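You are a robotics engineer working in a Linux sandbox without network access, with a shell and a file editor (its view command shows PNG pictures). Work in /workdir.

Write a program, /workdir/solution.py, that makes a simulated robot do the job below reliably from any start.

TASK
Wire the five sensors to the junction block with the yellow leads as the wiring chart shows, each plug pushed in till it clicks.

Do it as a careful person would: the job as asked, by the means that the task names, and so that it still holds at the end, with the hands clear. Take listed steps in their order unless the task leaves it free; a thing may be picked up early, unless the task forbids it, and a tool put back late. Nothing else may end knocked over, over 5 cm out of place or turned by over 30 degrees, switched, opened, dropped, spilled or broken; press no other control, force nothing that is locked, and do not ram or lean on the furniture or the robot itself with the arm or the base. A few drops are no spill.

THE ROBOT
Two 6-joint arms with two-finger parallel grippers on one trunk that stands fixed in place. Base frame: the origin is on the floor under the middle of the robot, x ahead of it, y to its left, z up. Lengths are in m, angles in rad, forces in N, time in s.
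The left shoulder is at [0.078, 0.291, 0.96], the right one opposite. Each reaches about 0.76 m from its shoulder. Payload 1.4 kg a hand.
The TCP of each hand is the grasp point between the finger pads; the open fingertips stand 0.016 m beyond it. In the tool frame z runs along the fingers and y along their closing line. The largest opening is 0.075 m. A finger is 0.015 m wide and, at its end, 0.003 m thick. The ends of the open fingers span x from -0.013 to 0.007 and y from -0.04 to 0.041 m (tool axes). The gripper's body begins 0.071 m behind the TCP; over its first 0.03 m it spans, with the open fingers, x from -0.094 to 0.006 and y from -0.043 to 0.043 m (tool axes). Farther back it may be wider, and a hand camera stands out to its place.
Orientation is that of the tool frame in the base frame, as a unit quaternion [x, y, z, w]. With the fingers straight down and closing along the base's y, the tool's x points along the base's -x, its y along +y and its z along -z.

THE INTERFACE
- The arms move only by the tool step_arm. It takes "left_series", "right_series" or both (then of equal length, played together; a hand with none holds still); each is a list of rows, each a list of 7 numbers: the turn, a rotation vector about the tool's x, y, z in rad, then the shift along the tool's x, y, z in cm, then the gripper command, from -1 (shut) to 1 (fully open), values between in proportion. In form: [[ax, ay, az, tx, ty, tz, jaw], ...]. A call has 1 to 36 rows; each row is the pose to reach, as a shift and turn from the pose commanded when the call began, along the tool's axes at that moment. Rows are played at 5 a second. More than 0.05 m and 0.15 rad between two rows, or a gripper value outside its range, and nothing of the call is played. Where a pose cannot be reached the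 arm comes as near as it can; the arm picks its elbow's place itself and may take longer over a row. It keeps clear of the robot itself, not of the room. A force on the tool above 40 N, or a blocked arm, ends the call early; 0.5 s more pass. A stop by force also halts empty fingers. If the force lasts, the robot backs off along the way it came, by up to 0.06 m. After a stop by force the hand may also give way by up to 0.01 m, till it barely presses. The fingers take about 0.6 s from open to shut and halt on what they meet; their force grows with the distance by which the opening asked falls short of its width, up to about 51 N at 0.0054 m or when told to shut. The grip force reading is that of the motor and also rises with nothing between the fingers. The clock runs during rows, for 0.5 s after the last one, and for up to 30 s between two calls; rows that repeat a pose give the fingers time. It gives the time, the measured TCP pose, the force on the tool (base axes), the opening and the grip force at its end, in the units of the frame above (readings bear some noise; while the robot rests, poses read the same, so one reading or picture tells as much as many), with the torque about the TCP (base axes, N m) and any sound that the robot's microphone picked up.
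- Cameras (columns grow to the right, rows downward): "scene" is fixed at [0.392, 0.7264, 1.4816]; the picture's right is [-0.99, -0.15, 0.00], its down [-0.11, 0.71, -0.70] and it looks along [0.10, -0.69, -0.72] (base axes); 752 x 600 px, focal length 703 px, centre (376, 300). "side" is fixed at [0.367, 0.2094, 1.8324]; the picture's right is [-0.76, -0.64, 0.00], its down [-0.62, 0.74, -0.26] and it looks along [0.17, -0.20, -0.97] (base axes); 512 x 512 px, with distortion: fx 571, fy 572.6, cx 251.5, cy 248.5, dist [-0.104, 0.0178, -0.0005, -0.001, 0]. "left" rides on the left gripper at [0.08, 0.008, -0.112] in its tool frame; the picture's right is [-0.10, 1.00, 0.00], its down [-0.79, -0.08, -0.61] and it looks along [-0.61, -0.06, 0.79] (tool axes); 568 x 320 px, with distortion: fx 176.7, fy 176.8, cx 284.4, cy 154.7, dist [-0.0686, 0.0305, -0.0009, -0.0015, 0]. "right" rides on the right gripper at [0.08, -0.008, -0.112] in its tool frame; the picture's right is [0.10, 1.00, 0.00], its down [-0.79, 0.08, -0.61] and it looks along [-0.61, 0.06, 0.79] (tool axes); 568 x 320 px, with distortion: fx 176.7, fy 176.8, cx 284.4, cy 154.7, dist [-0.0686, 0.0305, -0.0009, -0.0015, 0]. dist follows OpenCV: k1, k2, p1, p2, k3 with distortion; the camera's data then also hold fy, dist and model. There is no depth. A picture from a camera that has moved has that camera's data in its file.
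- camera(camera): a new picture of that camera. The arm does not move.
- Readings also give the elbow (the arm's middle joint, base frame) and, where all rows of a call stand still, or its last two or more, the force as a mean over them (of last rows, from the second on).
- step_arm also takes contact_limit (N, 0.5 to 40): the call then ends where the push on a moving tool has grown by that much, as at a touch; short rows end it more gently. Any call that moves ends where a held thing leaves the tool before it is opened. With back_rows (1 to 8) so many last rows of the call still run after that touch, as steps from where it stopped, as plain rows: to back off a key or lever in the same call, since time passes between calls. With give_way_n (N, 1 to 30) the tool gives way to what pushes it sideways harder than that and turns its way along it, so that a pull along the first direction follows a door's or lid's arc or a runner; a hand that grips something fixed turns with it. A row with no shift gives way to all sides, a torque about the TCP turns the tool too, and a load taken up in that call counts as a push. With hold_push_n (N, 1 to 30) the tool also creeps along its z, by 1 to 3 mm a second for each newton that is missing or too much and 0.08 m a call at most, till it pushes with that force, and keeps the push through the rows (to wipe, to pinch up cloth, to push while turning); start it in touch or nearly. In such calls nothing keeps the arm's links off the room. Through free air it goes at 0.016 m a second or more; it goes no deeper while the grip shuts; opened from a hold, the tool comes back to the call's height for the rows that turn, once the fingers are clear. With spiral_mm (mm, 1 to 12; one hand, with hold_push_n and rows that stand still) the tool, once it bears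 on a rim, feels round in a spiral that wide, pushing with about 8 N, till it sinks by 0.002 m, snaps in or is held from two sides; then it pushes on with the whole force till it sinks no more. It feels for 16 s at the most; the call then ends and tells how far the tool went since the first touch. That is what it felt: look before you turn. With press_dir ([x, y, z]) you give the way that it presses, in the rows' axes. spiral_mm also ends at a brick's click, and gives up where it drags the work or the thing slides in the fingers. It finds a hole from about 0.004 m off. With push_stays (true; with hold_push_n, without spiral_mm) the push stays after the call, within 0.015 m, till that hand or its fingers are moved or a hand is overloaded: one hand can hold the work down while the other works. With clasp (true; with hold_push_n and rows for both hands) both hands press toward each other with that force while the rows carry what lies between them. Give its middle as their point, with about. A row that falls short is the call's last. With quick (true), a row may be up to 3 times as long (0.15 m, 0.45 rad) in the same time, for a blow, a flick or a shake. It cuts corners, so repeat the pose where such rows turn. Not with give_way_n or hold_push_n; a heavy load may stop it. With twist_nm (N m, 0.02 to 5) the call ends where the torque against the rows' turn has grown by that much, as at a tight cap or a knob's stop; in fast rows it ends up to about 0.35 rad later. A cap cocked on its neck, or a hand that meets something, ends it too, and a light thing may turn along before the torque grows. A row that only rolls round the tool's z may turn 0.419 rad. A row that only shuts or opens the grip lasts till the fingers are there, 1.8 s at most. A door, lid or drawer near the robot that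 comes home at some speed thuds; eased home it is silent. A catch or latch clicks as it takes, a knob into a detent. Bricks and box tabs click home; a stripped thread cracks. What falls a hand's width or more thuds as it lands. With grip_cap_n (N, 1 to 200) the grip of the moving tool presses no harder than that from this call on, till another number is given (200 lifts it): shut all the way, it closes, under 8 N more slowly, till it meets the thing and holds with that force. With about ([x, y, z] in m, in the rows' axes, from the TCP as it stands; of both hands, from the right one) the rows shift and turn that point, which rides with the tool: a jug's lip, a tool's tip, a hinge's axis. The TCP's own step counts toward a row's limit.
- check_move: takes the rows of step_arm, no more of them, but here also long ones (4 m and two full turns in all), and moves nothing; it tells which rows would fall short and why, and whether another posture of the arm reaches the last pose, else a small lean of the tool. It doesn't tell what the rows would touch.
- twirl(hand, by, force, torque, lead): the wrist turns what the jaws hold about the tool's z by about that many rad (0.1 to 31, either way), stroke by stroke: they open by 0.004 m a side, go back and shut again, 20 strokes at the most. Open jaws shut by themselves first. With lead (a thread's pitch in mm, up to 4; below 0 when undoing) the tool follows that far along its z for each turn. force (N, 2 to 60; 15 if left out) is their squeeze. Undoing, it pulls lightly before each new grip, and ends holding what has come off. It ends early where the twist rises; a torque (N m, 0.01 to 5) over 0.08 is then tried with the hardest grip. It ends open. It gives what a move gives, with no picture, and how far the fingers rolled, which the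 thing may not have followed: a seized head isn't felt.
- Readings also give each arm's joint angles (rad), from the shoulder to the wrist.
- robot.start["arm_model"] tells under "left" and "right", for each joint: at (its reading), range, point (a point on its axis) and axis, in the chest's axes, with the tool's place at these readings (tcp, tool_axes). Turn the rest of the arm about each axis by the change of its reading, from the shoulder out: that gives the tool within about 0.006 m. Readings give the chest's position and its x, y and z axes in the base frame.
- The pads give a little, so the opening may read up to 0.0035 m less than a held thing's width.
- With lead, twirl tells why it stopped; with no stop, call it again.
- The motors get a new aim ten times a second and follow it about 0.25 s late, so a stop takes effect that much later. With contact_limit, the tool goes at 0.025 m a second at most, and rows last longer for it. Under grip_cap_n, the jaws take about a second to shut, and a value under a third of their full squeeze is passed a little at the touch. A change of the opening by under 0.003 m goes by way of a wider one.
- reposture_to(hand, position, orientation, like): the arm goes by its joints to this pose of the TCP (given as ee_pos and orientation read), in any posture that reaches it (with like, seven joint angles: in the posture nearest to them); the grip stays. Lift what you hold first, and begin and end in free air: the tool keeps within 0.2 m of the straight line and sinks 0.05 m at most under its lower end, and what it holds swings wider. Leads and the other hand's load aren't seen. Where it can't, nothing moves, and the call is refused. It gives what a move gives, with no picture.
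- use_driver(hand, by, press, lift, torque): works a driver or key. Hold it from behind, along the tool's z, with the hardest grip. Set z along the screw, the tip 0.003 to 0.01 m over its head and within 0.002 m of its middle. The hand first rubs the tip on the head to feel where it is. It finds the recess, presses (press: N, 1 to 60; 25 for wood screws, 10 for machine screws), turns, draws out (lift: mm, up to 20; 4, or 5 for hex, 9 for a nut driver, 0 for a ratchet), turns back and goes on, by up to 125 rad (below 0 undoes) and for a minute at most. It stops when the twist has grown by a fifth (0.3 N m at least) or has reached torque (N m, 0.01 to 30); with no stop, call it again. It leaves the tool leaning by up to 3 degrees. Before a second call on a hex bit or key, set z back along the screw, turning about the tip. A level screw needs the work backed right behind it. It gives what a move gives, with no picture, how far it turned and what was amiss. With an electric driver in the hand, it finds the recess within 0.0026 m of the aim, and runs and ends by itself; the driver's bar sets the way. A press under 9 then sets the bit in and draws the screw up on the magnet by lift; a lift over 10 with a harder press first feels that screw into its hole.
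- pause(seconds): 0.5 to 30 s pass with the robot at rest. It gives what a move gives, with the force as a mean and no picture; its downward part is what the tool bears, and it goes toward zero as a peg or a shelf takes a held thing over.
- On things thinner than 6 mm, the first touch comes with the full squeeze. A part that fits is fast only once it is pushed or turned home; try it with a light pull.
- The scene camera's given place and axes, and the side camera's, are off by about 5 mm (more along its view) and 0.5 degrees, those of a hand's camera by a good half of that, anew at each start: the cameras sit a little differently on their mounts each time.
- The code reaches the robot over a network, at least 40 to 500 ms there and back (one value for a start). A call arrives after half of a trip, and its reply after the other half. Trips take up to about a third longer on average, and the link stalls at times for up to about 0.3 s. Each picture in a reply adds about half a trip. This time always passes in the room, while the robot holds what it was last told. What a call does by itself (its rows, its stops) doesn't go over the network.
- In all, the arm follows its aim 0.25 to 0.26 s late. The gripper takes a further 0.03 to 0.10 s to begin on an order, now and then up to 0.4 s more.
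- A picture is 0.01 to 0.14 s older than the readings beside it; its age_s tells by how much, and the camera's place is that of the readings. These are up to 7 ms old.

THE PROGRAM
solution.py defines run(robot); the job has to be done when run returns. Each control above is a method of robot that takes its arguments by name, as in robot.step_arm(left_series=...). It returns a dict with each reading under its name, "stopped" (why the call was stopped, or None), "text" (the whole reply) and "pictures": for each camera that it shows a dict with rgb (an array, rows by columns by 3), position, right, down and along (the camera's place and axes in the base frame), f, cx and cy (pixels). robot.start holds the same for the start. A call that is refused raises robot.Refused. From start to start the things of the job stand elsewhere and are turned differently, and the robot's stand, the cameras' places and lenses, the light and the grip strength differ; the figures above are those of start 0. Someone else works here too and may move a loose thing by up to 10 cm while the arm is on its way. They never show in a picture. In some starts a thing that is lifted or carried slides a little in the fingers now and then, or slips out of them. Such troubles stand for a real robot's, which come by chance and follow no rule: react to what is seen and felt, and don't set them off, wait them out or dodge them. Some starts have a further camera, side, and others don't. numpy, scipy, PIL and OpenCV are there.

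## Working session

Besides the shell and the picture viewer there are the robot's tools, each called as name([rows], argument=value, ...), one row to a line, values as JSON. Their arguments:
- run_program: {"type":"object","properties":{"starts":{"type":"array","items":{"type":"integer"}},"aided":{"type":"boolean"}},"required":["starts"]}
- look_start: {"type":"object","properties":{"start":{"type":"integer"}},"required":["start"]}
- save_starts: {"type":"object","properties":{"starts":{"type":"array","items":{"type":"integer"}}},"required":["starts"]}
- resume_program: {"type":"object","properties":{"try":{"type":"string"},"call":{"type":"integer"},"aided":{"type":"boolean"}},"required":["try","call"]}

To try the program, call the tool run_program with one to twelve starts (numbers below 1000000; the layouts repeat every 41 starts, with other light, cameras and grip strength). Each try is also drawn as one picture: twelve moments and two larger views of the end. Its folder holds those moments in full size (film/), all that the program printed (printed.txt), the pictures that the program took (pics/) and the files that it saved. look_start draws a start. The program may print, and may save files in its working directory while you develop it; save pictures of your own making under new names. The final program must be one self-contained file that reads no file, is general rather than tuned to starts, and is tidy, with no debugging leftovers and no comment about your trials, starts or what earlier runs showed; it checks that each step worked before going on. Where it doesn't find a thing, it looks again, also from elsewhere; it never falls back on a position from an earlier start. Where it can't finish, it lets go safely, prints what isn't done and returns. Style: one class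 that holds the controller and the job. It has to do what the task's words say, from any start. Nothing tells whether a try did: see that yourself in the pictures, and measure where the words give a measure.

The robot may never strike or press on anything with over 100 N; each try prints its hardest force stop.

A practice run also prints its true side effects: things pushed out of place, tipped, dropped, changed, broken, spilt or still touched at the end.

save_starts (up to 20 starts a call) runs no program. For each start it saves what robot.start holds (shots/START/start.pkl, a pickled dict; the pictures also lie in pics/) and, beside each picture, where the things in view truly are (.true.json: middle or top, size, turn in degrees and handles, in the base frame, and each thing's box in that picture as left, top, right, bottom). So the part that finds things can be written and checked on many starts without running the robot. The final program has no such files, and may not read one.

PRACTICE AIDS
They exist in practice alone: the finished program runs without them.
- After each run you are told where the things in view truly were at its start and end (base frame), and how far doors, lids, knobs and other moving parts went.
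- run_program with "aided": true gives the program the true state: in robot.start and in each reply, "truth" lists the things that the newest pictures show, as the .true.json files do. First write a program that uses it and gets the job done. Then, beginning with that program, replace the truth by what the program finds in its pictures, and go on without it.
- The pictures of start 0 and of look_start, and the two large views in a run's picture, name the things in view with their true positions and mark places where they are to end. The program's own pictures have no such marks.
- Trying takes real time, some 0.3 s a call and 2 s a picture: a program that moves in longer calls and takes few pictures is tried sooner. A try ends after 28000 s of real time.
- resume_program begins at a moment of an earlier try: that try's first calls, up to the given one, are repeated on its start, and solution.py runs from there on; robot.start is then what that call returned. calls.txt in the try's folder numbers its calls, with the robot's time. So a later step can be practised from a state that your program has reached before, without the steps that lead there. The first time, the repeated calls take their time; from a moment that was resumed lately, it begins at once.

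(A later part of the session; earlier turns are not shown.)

```bash
cd /workdir; ls; wc -l src/*.py; cat dev/exp_latch.py; cat build.sh final.sh
```

```text
build.sh
dev
final.py
final.sh
pics
runs
shots
solution.py
src
src_bak_025
src_bak_027
src_bak_028
src_bak_032
src_bak_033
src_bak_034
src_bak_036
src_bak_048
start0
tmp
   191 src/00_head.py
    95 src/10_kin.py
    76 src/15_clear.py
   192 src/20_move.py
   245 src/30_plate.py
    78 src/35_chart.py
   155 src/40_plug.py
    68 src/45_held.py
   301 src/50_hand.py
   141 src/60_survey.py
   175 src/65_free.py
   304 src/70_job.py
  2021 total
import sys,glob; sys.path.insert(0,'/workdir/dev')
from lab import *
def job(w):
    h=[h for h in HANDS if not w.parked(h)][0]
    w.jaw[h]=0; w.relax(h); w.look(h)
    s=min(range(10),key=lambda s:distance(w.mouth(s),w.tool(h)[:3,3])); w.at_mouth=w.mouth(s)
    T=w.tool(h); held=Record(tip=apply(np.linalg.inv(T),w.mouth(s)-0.01*UP))
    def st(tag):
        w.look(h,False); t=min(w.tplugs(),key=lambda t:distance(t['centre'],w.mouth(s))); w.p('STATE',tag,t['centre'],t['tilt'],t['yaw'],w.sounds,round(w.force(h)[2],1),round(1000*(apply(w.tool(h),held.tip)-w.at_mouth)[2],1)); w.sounds=[]; return t
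    w.p(st('start'))
    for f in (10,18): w.press(h,held,T[:3,:3],f); st(f)
    z0=st('home')['centre'][2]
    for want in (0.0009,0.0019,0.0029,0.0039,0.009):
        for f in (-4,-8,-11,-13,-15,-17,-18,-19,-20,-21,-22,-23,-24,-25):
            w.press(h,held,T[:3,:3],f)
            if st(f)['centre'][2]-z0>want: break
        w.press(h,held,T[:3,:3],0); st('rest')
        if want>0.005: break
        for f in (4,8,11,14,17,20): w.press(h,held,T[:3,:3],f); st(f)
def run(robot): guarded(job,sorted(glob.glob('/workdir/runs/050_start2/state_2?.pkl'))[-1])(robot)
#!/bin/bash
cd /workdir && cat src/[0-9]*.py > dev/wiring.py
#!/bin/bash
# the self-contained program
cd /workdir && cat src/[0-9]*.py | grep -v -E '#DEV$|view.support = ' > final.py
python -m pyflakes final.py 2>/dev/null; awk 'length>100{print FILENAME": "FNR" too long"}' final.py; grep -n -E 'self\.(p|report|err)\(|truth|at_mouth' final.py; python -c "import final"; wc -l final.py
```

resume_program(try="050_start2", call=68, aided=true)

```text
start 2: the program ran to its end; ended at 226 s after 102 calls; force stops 0; side effects: sw lead1 a is still touched; sw lead1 is still touched; picture: runs/051_start2/film.png
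truly, at the start (base frame, m): sensor lead middle [0.504, 0.098, 0.743]; sensor plug middle [0.524, 0.374, 0.747], turned -3.0 degrees; sensor plug middle [0.484, -0.179, 0.747], turned -4.0 degrees; sensor lead middle [0.549, -0.028, 0.743]; sensor plug middle [0.552, 0.249, 0.747], turned 0.0 degrees; sensor plug middle [0.545, -0.305, 0.747], turned 0.0 degrees; sensor lead middle [0.581, 0.048, 0.743]; sensor plug middle [0.59, 0.325, 0.747], turned -95.0 degrees; sensor plug middle [0.577, -0.229, 0.747], turned 0.0 degrees; sensor lead middle [0.601, -0.053, 0.743]; sensor plug middle [0.631, 0.223, 0.747], turned 2.0 degrees; sensor plug middle [0.577, -0.329, 0.747], turned -3.0 degrees; sensor lead middle [0.597, 0.137, 0.745]; sensor plug middle [0.564, 0.412, 0.747], turned -169.0 degrees; sensor plug middle [0.658, -0.131, 0.747], turned 18.0 degrees
truly, at the end (base frame, m): sensor lead middle [0.535, -0.053, 0.814]; sensor plug middle [0.43, -0.063, 0.815], turned 0.0 degrees; sensor plug middle [0.492, -0.211, 0.747], turned -35.0 degrees; sensor lead middle [0.549, -0.028, 0.743]; sensor plug middle [0.552, 0.249, 0.747], turned 0.0 degrees; sensor plug middle [0.545, -0.305, 0.747], turned 0.0 degrees; sensor lead middle [0.581, 0.048, 0.743]; sensor plug middle [0.59, 0.325, 0.747], turned -95.0 degrees; sensor plug middle [0.577, -0.229, 0.747], turned -1.0 degrees; sensor lead middle [0.601, -0.053, 0.743]; sensor plug middle [0.631, 0.223, 0.747], turned 2.0 degrees; sensor plug middle [0.577, -0.329, 0.747], turned -3.0 degrees; sensor lead middle [0.597, 0.137, 0.745]; sensor plug middle [0.564, 0.412, 0.747], turned -169.0 degrees; sensor plug middle [0.658, -0.131, 0.747], turned 18.0 degrees; wiring chart middle [0.814, -0.002, 0.873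], turned -98.0 degrees
```

```bash
cd /workdir; grep STATE runs/051_start2/out.txt | cut -c1-160; cat src/00_head.py
```

```text
[31 139s] STATE start [0.414, -0.044, 0.785] 1 0.0 [] 1.5 -10.0
[33 141s] STATE 10 [0.414, -0.044, 0.785] 1 0.0 [] 9.7 -11.9
[35 143s] STATE 18 [0.414, -0.044, 0.785] 1 0.0 [] 16.0 -13.6
[36 143s] STATE home [0.414, -0.044, 0.785] 1 0.0 [] 16.0 -13.6
[38 146s] STATE -4 [0.414, -0.044, 0.785] 1 0.0 [] -3.4 -8.5
[40 148s] STATE -8 [0.414, -0.044, 0.785] 1 0.0 [] -8.8 -7.6
[42 149s] STATE -11 [0.414, -0.044, 0.787] 0 0.0 [] -9.0 -5.6
[44 151s] STATE rest [0.414, -0.044, 0.787] 0 0.0 [] 0.4 -6.7
[46 153s] STATE 4 [0.414, -0.044, 0.787] 0 0.0 [] 3.8 -8.0
[48 154s] STATE 8 [0.414, -0.044, 0.787] 1 0.0 [] 6.0 -9.0
[50 156s] STATE 11 [0.414, -0.044, 0.786] 1 0.0 [] 7.9 -10.1
[52 157s] STATE 14 [0.414, -0.044, 0.785] 1 0.0 [] 11.5 -12.6
[54 159s] STATE 17 [0.414, -0.044, 0.785] 1 0.0 [] 16.7 -13.9
[56 160s] STATE 20 [0.414, -0.044, 0.785] 1 0.0 [] 19.7 -14.9
[58 164s] STATE -4 [0.414, -0.044, 0.785] 1 0.0 [] -3.8 -8.5
[60 165s] STATE -8 [0.414, -0.044, 0.785] 0 0.0 [] -8.0 -7.5
[62 167s] STATE -11 [0.414, -0.044, 0.787] 1 0.0 [] -9.9 -5.0
[64 169s] STATE rest [0.414, -0.044, 0.787] 0 0.0 [] -0.4 -6.8
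[66 170s] STATE 4 [0.414, -0.044, 0.787] 0 0.0 [] 4.5 -7.3
[68 172s] STATE 8 [0.414, -0.044, 0.787] 0 0.0 [] 8.0 -9.2
[70 173s] STATE 11 [0.414, -0.044, 0.785] 1 0.0 [] 10.9 -12.2
[72 175s] STATE 14 [0.414, -0.044, 0.785] 1 0.0 [] 13.9 -12.5
[74 176s] STATE 17 [0.414, -0.044, 0.785] 1 0.0 [] 16.9 -14.0
[76 178s] STATE 20 [0.414, -0.044, 0.785] 1 0.0 [] 19.3 -14.4
[78 181s] STATE -4 [0.414, -0.044, 0.785] 1 0.0 [] -3.4 -8.5
[80 182s] STATE -8 [0.414, -0.044, 0.786] 0 0.0 [] -9.2 -6.3
[82 184s] STATE -11 [0.414, -0.044, 0.788] 0 0.0 [] -9.9 -4.2
[84 186s] STATE rest [0.414, -0.044, 0.788] 0 0.0 [] 0.8 -6.0
[86 188s] STATE 4 [0.414, -0.044, 0.788] 0 0.0 [] 1.7 -6.9
[88 189s] STATE 8 [0.414, -0.044, 0.788] 1 0.0 [] 7.7 -8.3
[90 191s] STATE 11 [0.414, -0.044, 0.787] 1 0.0 [] 8.3 -9.1
[92 192s] STATE 14 [0.414, -0.044, 0.785] 1 0.0 [] 10.5 -12.4
[94 194s] STATE 17 [0.414, -0.044, 0.785] 1 0.0 [] 15.3 -13.4
[96 195s] STATE 20 [0.414, -0.044, 0.785] 1 0.0 [] 17.6 -14.2
[98 199s] STATE -4 [0.414, -0.044, 0.785] 1 0.0 [] -5.8 -8.4
[100 200s] STATE -8 [0.414, -0.044, 0.785] 1 0.0 [] -9.0 -7.4
[102 202s] STATE -11 [0.414, -0.044, 0.788] 0 0.0 [] -8.7 -4.5
[104 203s] STATE -13 [0.414, -0.044, 0.788] 1 0.0 [] -9.4 -3.6
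[106 204s] STATE -15 [0.437, -0.069, 0.828] 7 0.0 ['pop'] -1.8 35.4
[108 207s] STATE rest [0.438, -0.068, 0.827] 1 0.0 [] 0.0 32.1
[110 208s] STATE 4 [0.428, -0.059, 0.812] 3 0.0 [] 1.7 17.4
[112 210s] STATE 8 [0.415, -0.045, 0.792] 4 0.0 [] 2.6 -2.6
[114 211s] STATE 11 [0.414, -0.044, 0.789] 1 0.0 [] 8.4 -7.1
[116 213s] STATE 14 [0.414, -0.044, 0.785] 1 0.0 ['snap'] 11.3 -12.1
[118 214s] STATE 17 [0.414, -0.044, 0.785] 0 0.0 [] 15.5 -13.3
[120 216s] STATE 20 [0.414, -0.044, 0.785] 0 0.0 [] 19.2 -14.7
[122 219s] STATE -4 [0.414, -0.044, 0.785] 1 0.0 [] -2.0 -8.4
[124 220s] STATE -8 [0.414, -0.044, 0.786] 0 0.0 [] -6.8 -6.7
[126 222s] STATE -11 [0.414, -0.044, 0.788] 1 0.0 [] -8.7 -4.4
[128 223s] STATE -13 [0.431, -0.062, 0.816] 5 0.0 ['pop'] -2.0 23.5
[130 226s] STATE rest [0.43, -0.063, 0.815] 1 0.0 [] 0.0 19.9
"""Wire five sensors to the junction block as the wiring chart shows."""
import contextlib
import functools
import itertools
from types import SimpleNamespace as Record

import cv2
import numpy as np
from scipy.optimize import least_squares, linear_sum_assignment
from scipy.spatial.transform import Rotation

HANDS = {"left": 1, "right": -1}
UP = np.array([0.0, 0.0, 1.0])
MM = 0.001

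COLOURS = {"blue": (35, 90, 195), "red": (195, 35, 40), "purple": (135, 70, 185),
           "orange": (240, 120, 30), "green": (35, 135, 65), "yellow": (215, 205, 35),
           "white": (235, 235, 235), "dark": (50, 50, 53), "steel": (160, 165, 170),
           "wood": (175, 145, 105)}
YELLOW, WHITE, DARK, STEEL, WOOD = range(5, 10)

# The mounting plate in mm, from the mouth of the middle port: x away from the labels, y along it.
# The sensors bear stripes of the first five colours. WALLS are spots on the far faces.
PORT_Y = (84, 42, 0, -42, -84)
SENSOR_Y = (305, 235, 165, -185, -275)
SENSOR_X, SENSOR_Z, PLATE_Z, TABLE_Z = 2, 8, -26, -32
SOCKETS = np.array([(0, y, 0) for y in PORT_Y] + [(SENSOR_X, y, SENSOR_Z) for y in SENSOR_Y]) * MM
PORTS, SENSORS = range(5), range(5, 10)
WALLS = np.array([(22.2, y, -23) for y in PORT_Y] + [(19.7, y, -19) for y in SENSOR_Y]) * MM
NAMES = [f"port {p + 1}" for p in PORTS] + [f"the {c} sensor" for c in list(COLOURS)[:YELLOW]]

# The chart in mm, from the middle of its foot: x to the right, y up the leaning card.
CARD, CARD_LEAN = np.array([(-210, 0, -150, 210, 300, 0)]) * MM, np.radians(30)
SQUARE_X, DIGIT_X, ROW_Y = -178, 136, (32, 75, 118, 161, 204)
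DIGITS = (((-3, 8), (1, 12), (1, -12)),
          ((-6, 5), (-5, 10), (0, 12), (5, 10), (5, 5), (-5, -9), (-5, -12), (5, -12)),
          ((-6, 7), (-4, 11), (0, 12), (5, 10), (5, 4), (0, 1), (6, -2), (5, -10), (0, -12),
           (-5, -10), (-6, -5)),
          ((3, -12), (3, 12), (0, 12), (-7, -7), (7, -7)),
          ((5, 12), (-5, 12), (-5, 1), (0, 4), (6, 1), (5, -10), (0, -12), (-5, -10), (-6, -6)))

# A plug from its tip back, in mm: where each part begins and ends, its radius and its look.
BLACK, METAL, CABLE = range(3)
PLUG = ((0, 10, 2.2, METAL), (10, 19, 6.3, METAL), (19, 40.5, 5.8, BLACK), (40.5, 51, 3.1, BLACK),
        (51, 59, 2, CABLE))
PLUG_RADIUS, PIN_RADIUS, CABLE_RADIUS, LEAD = 0.0065, 0.0022, 0.002, 0.504
PIN, WAIST, GRIP, TAIL = 0.010, 0.028, 0.033, 0.051

# The hand in its tool frame.
FINGER_APEX = np.array([0.006, 0.0387, 0.0145])
FINGER = np.array([(7, 0, 15), (-4, 0, 15), (7, 3, 15), (7, 0, -60), (7, 30, -50),
                   (-94, 0, -50)]) * MM
HOOKS = np.array([(0, 0, 0), (-90, 0, -100), (87, 0, -135)]) * MM
WRIST = np.array([-0.044, 0, -0.12])
AJAR, PINCH, CRUISE = 0.022, 0.0075, 0.16
LIGHT, GENTLE, FIRM = 3, 6, 200

# The trunk and the arms' pedestals as boxes, from the chest.
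TRUNK = np.array([(-0.2, -0.44, -0.2, 0.16, 0.44, -0.097), (0, 0.25, -0.2, 0.11, 0.35, 0.04),
                  (0, -0.35, -0.2, 0.11, -0.25, 0.04)])
JOINT_STIFFNESS = np.array([80, 80, 80, 12, 12, 12])
JOINT_LAG = np.array([0.005, 0.012, 0.009, 0.010, 0.009, 0.007])

# What is calibrated for each arm, and the spread expected of it.
BASE, OFFSET, SAG, MOUNT, LOCAL = (slice(0, 3), slice(3, 9), slice(9, 13), slice(13, 19),
                                   slice(19, 25))
SPREAD = np.r_[[0.012] * 3, 0.015, 0.01, 0.015, 0.035, 0.025, 0.05, [0.008] * 4,
               [0.003] * 3, [0.007] * 3, [0.0012] * 3, [0.004] * 3]


def unit(v):
    v = np.asarray(v, float)
    return v / np.maximum(np.linalg.norm(v, axis=-1, keepdims=True), 1e-12)


def distance(a, b):
    return np.linalg.norm(np.subtract(a, b), axis=-1)


def turn(v):
    return Rotation.from_rotvec(v).as_matrix()


def pose(rotation, position):
    matrix = np.eye(4)
    matrix[:3, :3], matrix[:3, 3] = rotation, position
    return matrix


def axes(z, x):
    """The rotation with this z axis and its x axis nearest to x."""
    z = unit(z)
    x = unit(np.asarray(x, float) - np.dot(x, z) * z)
    return np.column_stack([x, np.cross(z, x), z])


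def nudge(v):
    """A pose from a shift and a rotation vector."""
    return pose(turn(v[3:]), v[:3])


def between(a, b):
    """The shift and rotation vector that lead from pose a to pose b, in a's axes."""
    step = np.linalg.inv(a) @ b
    return np.r_[step[:3, 3], Rotation.from_matrix(step[:3, :3]).as_rotvec()]


def apply(matrix, points):
    return np.asarray(points, float) @ matrix[:3, :3].T + matrix[:3, 3]


def shifted(matrix, by):
    return pose(matrix[:3, :3], matrix[:3, 3] + by)


def gap(points, boxes):
    """The distance of each point from each box (low corner, high corner); negative inside."""
    out = np.maximum(boxes[:, :3] - points[:, None], points[:, None] - boxes[:, 3:])
    return np.linalg.norm(np.maximum(out, 0), axis=2) + np.minimum(out.max(2), 0)


def project(view, points, place=None):
    """Pixels of world points; what lies behind the camera lands far outside the picture."""
    place = view.pose if place is None else place
    local = (np.asarray(points, float) - place[:3, 3]) @ place[:3, :3]
    depth = np.maximum(local[..., 2], 1e-5)
    x, y = np.clip(local[..., 0] / depth, -3, 3), np.clip(local[..., 1] / depth, -3, 3)
    k1, k2, p1, p2, k3 = view.dist
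    r = x * x + y * y
    gain = 1 + r * (k1 + r * (k2 + r * k3))
    u = x * gain + 2 * p1 * x * y + p2 * (r + 2 * x * x)
    v = y * gain + p1 * (r + 2 * y * y) + 2 * p2 * x * y
    return np.stack([view.K[0, 0] * u + view.K[0, 2], view.K[1, 1] * v + view.K[1, 2]], -1)


def sight(view, pixels):
    """Unit directions of pixels in the world."""
    pixels = np.asarray(pixels, float)
    flat = cv2.undistortPointsIter(pixels.reshape(-1, 1, 2), view.K, view.dist, None, None,
                                   (3, 30, 1e-8)).reshape(-1, 2)
    rays = np.c_[flat, np.ones(len(flat))] @ view.pose[:3, :3].T
    return unit(rays).reshape(pixels.shape[:-1] + (3,))


def at_height(view, pixels, z):
    rays, eye = sight(view, pixels), view.pose[:3, 3]
    return eye + rays * (z - eye[2]) / np.minimum(rays[..., 2:], -1e-3)


def sample(image, pixels, outside=0.0):
    """The image at a 2-D array of pixels."""
    pixels = np.clip(pixels, -10, 5000).astype(np.float32)
    return cv2.remap(image, pixels[..., 0], pixels[..., 1], cv2.INTER_LINEAR,
                     borderValue=(outside,) * 4)


def blur(image, sigma):
    return cv2.GaussianBlur(image, (0, 0), sigma)


def ramp(value, low, high):
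    return np.clip((value - low) / (high - low), 0, 1)


class Wiring:
    """The controller of both arms and the wiring job."""

    def __init__(self, robot):
        self.robot = robot
        self.reading = dict(robot.start)
        self.links = {hand: self.measure_links(hand) for hand in HANDS}
        self.error = {hand: np.zeros(len(SPREAD)) for hand in HANDS}
        self.doubt = {hand: np.diag(SPREAD ** 2) for hand in HANDS}
        self.aim = {hand: self.joints(hand) for hand in HANDS}
        self.load = {hand: np.zeros(6) for hand in HANDS}
        self.pull = {hand: np.zeros(6) for hand in HANDS}
        self.sounds = []
        self.fixed_at = dict(self.aim)
        self.jaw = {hand: 0.075 for hand in HANDS}
        self.pattern = self.plug_pattern()
        self.plate = None
        self.table = None
        self.chart = None
        self.chart_home = None
        self.chart_place = None
        self.cameras = {}
        self.empty = {}
        self.wiring = {}
        self.seated = set()
        self.wall_misses = np.zeros(len(WALLS))
        self.layout = None
```

```bash
cd /workdir; cat src/50_hand.py
```

```text
    # ------------------------------------------------------------- picking a plug

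    def grip_pose(self, plug, style):
        """The pose that grips a lying plug with the fingertips down, and how it is then held."""
        heading = turn(style.yaw * UP) @ plug.way
        rotation = turn(style.lean * heading) @ axes(
            heading * np.sin(style.tilt) - UP * np.cos(style.tilt), heading)
        point = plug.waist + (WAIST - style.back) * plug.way
        corners = np.vstack([(FINGER[:3] + [-style.toe, style.radius + MM, MM]) * [1, side, 1]
                             for side in (1, -1)]) @ rotation.T + point
        depth = ((corners[:, 2] - self.ground(corners)) / rotation[2, 2]).max()
        pinch = np.array([style.toe, 0, depth])
        way = rotation.T @ heading * np.sign(np.cos(style.yaw))
        return (pose(rotation, point - rotation @ pinch),
                Record(pinch=pinch, way=way, tip=pinch + style.back * way))

    @staticmethod
    def styles(kind, tries=0):
        """Ways to grip, the best first: a plug to plug it in, to shift it or to pull, or a cable."""
        yaws, leans = np.array([0, 0.25, -0.25]), np.array([0, 0.13, -0.13, 0.26, -0.26])
        tilts, back, radius, toe = (0.35, 0.25, 0.12), GRIP, PLUG_RADIUS, 0
        if kind != "plug":
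            yaws = np.add.outer([0] if kind == "pull" else [0, np.pi], np.linspace(-1, 1, 9)).ravel()
            tilts, back, radius, toe = (0, 0.4, -0.3, -0.55, -0.8), WAIST, CABLE_RADIUS, -0.006
        if kind in ("shift", "pull"):
            leans, radius = np.r_[leans, 0.38, -0.38], PLUG_RADIUS
            back = (WAIST, 0.017, 0.036)[tries % 3]
        return sorted((Record(yaw=yaw, tilt=tilt, lean=lean, back=back, radius=radius, toe=toe * tilt,
                              cost=1.5 * abs(np.sin(yaw)) + 1.5 * abs(lean) + abs(tilt - tilts[0]))
                       for yaw, tilt, lean in itertools.product(yaws, tilts, leans)),
                      key=lambda style: style.cost)

    def plan_grip(self, hand, plug, styles):
        """The best of these ways to grip that has room and some reach to spare, or None."""
        best, lowest = None, np.inf
        for style in styles if distance(plug.waist[:2], self.links[hand].foot[:2]) < 0.75 else ():
            if style.cost >= lowest:
                break
            tool, held = self.grip_pose(plug, style)
            cost = style.cost + 3 * max(0.12 - self.margin(hand, self.posture(hand, tool)), 0)
            if cost < lowest and held.pinch[2] < 0.0152 and all(
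                    self.room(hand, shifted(tool, up * UP)) > 0.003 for up in (0, 0.03)):
                best, lowest = style, cost
        return best

    def opening(self, hand):
        return self.reading[hand + "_opening"]

    def holds_plug(self, hand):
        return 0.011 < self.opening(hand) < 0.0142

    def lower(self, hand, goal):
        """Bring the fingertips down in this pose till they touch the table; the pose there."""
        self.settle(hand, shifted(goal, 0.013 * UP), np.zeros(3), (0.0015, 0.0015, 0.004))
        for depth in (0.003, 0.006, 0.009, 0.012):
            self.glide(hand, shifted(goal, -depth * UP), 0.004, urge=1.3)
            height = self.tool(hand)[2, 3] - goal[2, 3]
            if height + depth > 0.0025:
                break
        if height > 0.0025:
            # A finger stands on a cable or on the plate's edge: draw it in and go on down.
            self.p('high', *self.err(hand, goal))  #DEV
            self.glide(hand, shifted(goal, height * UP), urge=0.5)
            self.set_jaw(hand, self.jaw[hand] - 0.006, grip_cap_n=GENTLE)
            self.glide(hand, shifted(goal, -0.002 * UP), 0.003, urge=1)
        self.p('landed', *self.err(hand, goal), self.force(hand))  #DEV
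        return shifted(goal, min(height, 0) * UP)

    def approach(self, hand, thing, style, fit):
        """Set the open fingers down around a plug or a cable, guided by the hand's camera.

        Gives the pose there, or None.
        """
        def goal(height):
            return shifted(self.grip_pose(thing, style)[0], height * UP)

        self.jaw[hand] = (AJAR + 0.016 * abs(np.sin(style.yaw))) / abs(np.cos(style.yaw))
        if not self.travel(hand, goal(0.06)):
            return None
        planned = thing.way
        for height, reach, swing in ((0.025, 0.014, np.pi), (0.013, 0.006, 0.3)):
            view = self.look(hand)
            seen = fit(view, thing.waist, thing.way, reach, swing, 9000)
            self.p('pick fit', self.on_plate(seen.waist), seen.way, seen.match)  #DEV
            if seen.match < 0.25:
                thing.missed += 1
                return None
            if not view.fixed:
                seen.waist = self.fix_height(view, seen.waist, thing.waist)
            thing.waist, thing.way, thing.checked, thing.missed = seen.waist, seen.way, True, 0
            if thing.way @ planned < 0.8 or self.room(hand, goal(0)) < -0.002:
                return None
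            self.glide(hand, goal(height))
        if (self.jaw[hand] - AJAR) * abs(style.lean) > 0.003:
            # Wide open, the lower finger of a leaning hand meets the table too early.
            self.lower(hand, goal((self.jaw[hand] - AJAR) * abs(style.lean) / 2))
            self.set_jaw(hand, AJAR, rows=4, grip_cap_n=GENTLE)
        return self.lower(hand, goal(0))

    def pick(self, hand, plug, style):
        """Grip a lying plug; how it is held, or None."""
        landed = self.approach(hand, plug, style, self.fit_plug)
        if landed is None:
            return None
        goal, held = self.grip_pose(plug, style)
        if abs(style.lean) > 0.2:
            # The lower finger of a leaning hand rises as it shuts, so the hand has to follow down.
            self.glide(hand, landed, push=-7 * abs(style.lean) * UP, urge=1)
            self.p('pushed', *self.err(hand, goal)); self.look(hand, False)  #DEV
        self.set_jaw(hand, PINCH, rows=6, grip_cap_n=GENTLE)
        self.p('gentle', self.opening(hand), *self.err(hand, goal)); abs(style.lean) > 0.2 and self.look(hand, False)  #DEV
        self.set_jaw(hand, PINCH, rows=3, grip_cap_n=FIRM)
        self.p('shut', self.opening(hand), self.reading[hand + '_gripper_force'], *self.err(hand, goal))  #DEV
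        if not self.holds_plug(hand):
            self.let_go(hand)
            return None
        held.tip = held.tip + held.way * ((goal - self.tool(hand))[:3, 3] @ plug.way)
        self.glide(hand, shifted(goal, 0.03 * UP), 0.01)
        return held

    def pick_cable(self, hand, spot, style):
        """Grip a cable that lies on the table; how it is held, or None."""
        goal = self.approach(hand, spot, style, self.fit_cable)
        if goal is None:
            return None
        self.glide(hand, goal, push=-2 * UP, urge=1)
        self.set_jaw(hand, 0, rows=6, grip_cap_n=2 * GENTLE)
        self.glide(hand, shifted(goal, 0.02 * UP), 0.01)
        self.p('cable', self.opening(hand)); self.look(hand, False)  #DEV
        if self.opening(hand) < MM:
            self.let_go(hand)
            return None
        return self.grip_pose(spot, style)[1]

    def lay_down(self, hand, held, goal, height):
        """Put what the hand holds on the table, in a pose as for gripping it there."""
        goal = shifted(goal, max(self.table + 0.004 - apply(goal, held.tip)[2], MM) * UP)
        if self.travel(hand, shifted(goal, 0.025 * UP), height):
            self.glide(hand, goal, 0.008)
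        self.let_go(hand)

    def let_go(self, hand):
        self.pull[hand] = np.zeros(6)
        self.glide(hand, self.tool(hand), urge=1)
        self.set_jaw(hand, max(AJAR, self.opening(hand) + 0.012), rows=3, grip_cap_n=FIRM)
        self.glide(hand, shifted(self.tool(hand), 0.04 * UP), 0.01)

    # ------------------------------------------------- turning a plug and plugging it in

    def holding(self, held, tip, azimuth, slant=0.0):
        """The tool's pose with a held plug's tip here and its tail slanting away by so much."""
        out = turn(azimuth * UP) @ self.plate[:3, 0]
        tilt = self.angle(held) - slant
        rotation = axes(out * np.sin(tilt) - UP * np.cos(tilt), -out)
        return pose(rotation, tip - rotation @ held.tip)

    @staticmethod
    def angle(held):
        """The angle between a held plug and the fingers."""
        return np.arctan2(held.way[0], held.way[2])

    @staticmethod
    def turned(held, angle):
        """The held plug once it has turned in the fingers to this angle."""
        way = np.array([np.sin(angle), 0, np.cos(angle)])
        centre = held.pinch - 0.0015 * held.way
        return Record(pinch=centre + 0.0015 * way, way=way,
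                      tip=centre + way * np.linalg.norm(held.tip - centre))

    def plan_seat(self, hand, held, socket):
        """The best azimuth from which to plug in, or None."""
        options = []
        for azimuth in np.arange(-1.6, 1.61, 0.2):
            tool = self.holding(held, self.mouth(socket), azimuth)
            room = min(self.room(hand, shifted(tool, -PIN * UP), -15 * UP, held.tip),
                       self.room(hand, shifted(tool, 0.03 * UP)))
            if room > 0.002:
                options.append(Record(azimuth=azimuth,
                                      cost=0.5 * abs(azimuth) + 100 * max(0.012 - room, 0)))
        return min(options, key=lambda option: option.cost, default=None)

    def pivot_pose(self, held, plan, slant):
        """The pose in which the held plug touches the wall at this slant."""
        clear = max(PIN_RADIUS * np.cos(slant), PLUG_RADIUS * np.cos(slant) - PIN * np.sin(slant))
        return self.holding(self.turned(held, plan.angle + slant),
                            plan.spot + clear * self.plate[:3, 0], plan.azimuth, slant)

    def plan_pivot(self, hand, held, socket):
        """Where and how far to turn a held plug so that it can go into this socket, or None."""
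        apart = np.abs(WALLS[:, 1] - SOCKETS[socket, 1])
        walls, tolls = np.flatnonzero(apart < 0.2), 1.5 * apart + 0.3 * self.wall_misses
        for other in self.seated:
            tolls += 0.5 * np.exp(-((WALLS[:, 1] - SOCKETS[other, 1]) / 0.06) ** 2)
        plans = []
        for angle in (0.6, 0.48, 0.38, 0.28, 0.18):
            seat = self.plan_seat(hand, self.turned(held, angle + 0.05), socket)
            for wall, azimuth in itertools.product(walls, (0, 0.25, -0.25) if seat else ()):
                cost = seat.cost + abs(angle - 0.4) + 2 * abs(azimuth) + tolls[wall]
                plans.append(Record(wall=wall, spot=apply(self.plate, WALLS[wall]),
                                    azimuth=azimuth, angle=angle, cost=cost))
        for plan in sorted(plans, key=lambda plan: plan.cost):
            if all(self.room(hand, self.pivot_pose(held, plan, slant), -3 * self.plate[:3, 0],
                             held.tip) > 0.002 for slant in (self.angle(held) - plan.angle, 0.1)):
                return plan
        return None

    def pivot(self, hand, held, plan):
        """Stand the plug upright in a light grip by pressing it against a wall; how it is held."""
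        out, slant = turn(plan.azimuth * UP) @ self.plate[:3, 0], self.angle(held) - plan.angle
        start = self.pivot_pose(held, plan, slant)
        if not self.travel(hand, shifted(start, 0.012 * out + 0.01 * UP)):
            return None
        self.look(hand)
        if not self.holds_plug(hand):
            return None
        self.settle(hand, shifted(start, 0.003 * out), held.tip, (0.004, 0.004, 0.002), 2)
        self.set_jaw(hand, PINCH, rows=4, grip_cap_n=LIGHT)
        flat, gaps = apply(self.pivot_pose(held, plan, 0), held.pinch), [1, 1]
        for push in (*np.arange(0.8, 6.3, 0.6), 7.2, 8.4, 9.6):
            slant = max(slant - 0.3, 0)
            if not (self.glide(hand, self.pivot_pose(held, plan, slant), 0.003, -push * out, held.tip)
                    and self.holds_plug(hand)):
                break
            gaps.append((apply(self.tool(hand), held.pinch) - flat) @ out)
            if gaps[-1] < -0.0043 or (gaps[-1] < 0.0005 and gaps[-2] - gaps[-1] < 0.0012):
                break
        self.p('pivot', push, np.round(1000 * np.array(gaps[2:]), 1), self.reading[hand + '_gripper_force'])  #DEV
        self.set_jaw(hand, 0 if self.holds_plug(hand) else PINCH, rows=3, grip_cap_n=FIRM)
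        view = self.look(hand, fix=False)
        wall = self.surface(view, plan.spot, self.plate[:3, 0])
        self.report(hand, self.turned(held, plan.angle), 'flat')  #DEV
        self.glide(hand, shifted(self.tool(hand), 0.006 * out), 0.01)
        self.glide(hand, shifted(self.tool(hand), 0.006 * out + 0.04 * UP))
        if not self.holds_plug(hand) or gaps[-1] > 0.005:
            return None
        return self.report(hand, self.see_held([view, self.look(hand)], self.turned(held, plan.angle), wall), 'walled' if wall else 'unwalled')  #DEV
        return self.see_held([view, self.look(hand)], self.turned(held, plan.angle), wall)

    def press(self, hand, held, rotation, force):
        """Push the held plug down where it stands; how high its tip then is."""
        goal = pose(rotation, apply(self.tool(hand), held.tip) - rotation @ held.tip)
        self.glide(hand, goal, 0.002, -force * UP, held.tip, urge=1)
        self.p('press', force, np.round(1000 * (apply(self.tool(hand), held.tip) - self.at_mouth), 1), self.force(hand))  #DEV
        return apply(self.tool(hand), held.tip)[2]

    def push_home(self, hand, held, tool):
        """Lower the plug from over its socket, push it in and rock it; True once it clicks."""
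        heard, top = len(self.sounds), apply(tool, held.tip)
        for _ in range(3):
            self.settle(hand, shifted(tool, 0.004 * UP), held.tip, (0.0007, 0.0007, 0.002), 3)
            self.look(hand)
            if distance(apply(self.tool(hand), held.tip)[:2], top[:2]) < MM:
                break
        self.glide(hand, shifted(tool, -0.002 * UP), 0.002, urge=1)
        self.look(hand, False); self.report(hand, held, 'touch')  #DEV
        side, depths = tool[:3, 1], []
        for force, nod, roll in ((4, 0, 0), (9, 0, 0), (15, 0, 0), (16, 0.12, 0), (16, -0.12, 0),
                                 (17, 0, 0.1), (17, 0, -0.1), (20, 0, 0)):
            rock = turn(nod * side + roll * np.cross(side, UP))
            depths.append(top[2] - self.press(hand, held, rock @ tool[:3, :3], force))
            if "snap" in self.sounds[heard:]:
                return True
            if force == 15 and depths[2] < 0.005 and depths[2] - depths[0] < 0.002:
                break
        self.look(hand, False); self.report(hand, held, 'failed')  #DEV
        self.press(hand, held, tool[:3, :3], 1)
        return "snap" in self.sounds[heard:]

    def seat(self, hand, held, socket):
        """Plug in an upright plug, feeling around if its pin misses the hole; True if it clicks."""
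        def over(plan, ahead, aside):
            tool = self.holding(held, self.mouth(socket), plan.azimuth)
            return shifted(tool, (ahead * np.cross(tool[:3, 1], UP) + aside * tool[:3, 1]) * MM)

        self.at_mouth = self.mouth(socket)  #DEV
        for height, *offset in ((0.1, 0, 0), (0, -2, 0), (0, 2, 0), (CRUISE, 0, 0), (0, -4, 0),
                                (0, 0, 2), (0, 0, -2)):
            plan = self.plan_seat(hand, held, socket)
            if not plan:
                break
            tool = over(plan, *offset)
            near = distance(tool[:2, 3], self.tool(hand)[:2, 3]) < 0.045
            if not self.travel(hand, shifted(tool, 0.02 * UP), height if near else CRUISE):
                break
            views = [self.look(hand)]
            self.settle(hand, shifted(tool, 0.008 * UP), held.tip, 0.003, 2)
            seen = self.see_held(views + [self.look(hand)], held)
            self.report(hand, held, 'over'); self.report(hand, seen, 'again')  #DEV
            if not self.holds_plug(hand) or seen.match < 0.14:
                break
            if distance(seen.tip, held.tip) > 0.003:
                held, plan = seen, self.plan_seat(hand, seen, socket)
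                if not plan:
                    break
                tool = over(plan, 0, 0)
                self.glide(hand, shifted(tool, 0.01 * UP))
            if self.push_home(hand, held, tool):
                return True
            self.glide(hand, shifted(self.tool(hand), 0.02 * UP), 0.005)
        return False
```

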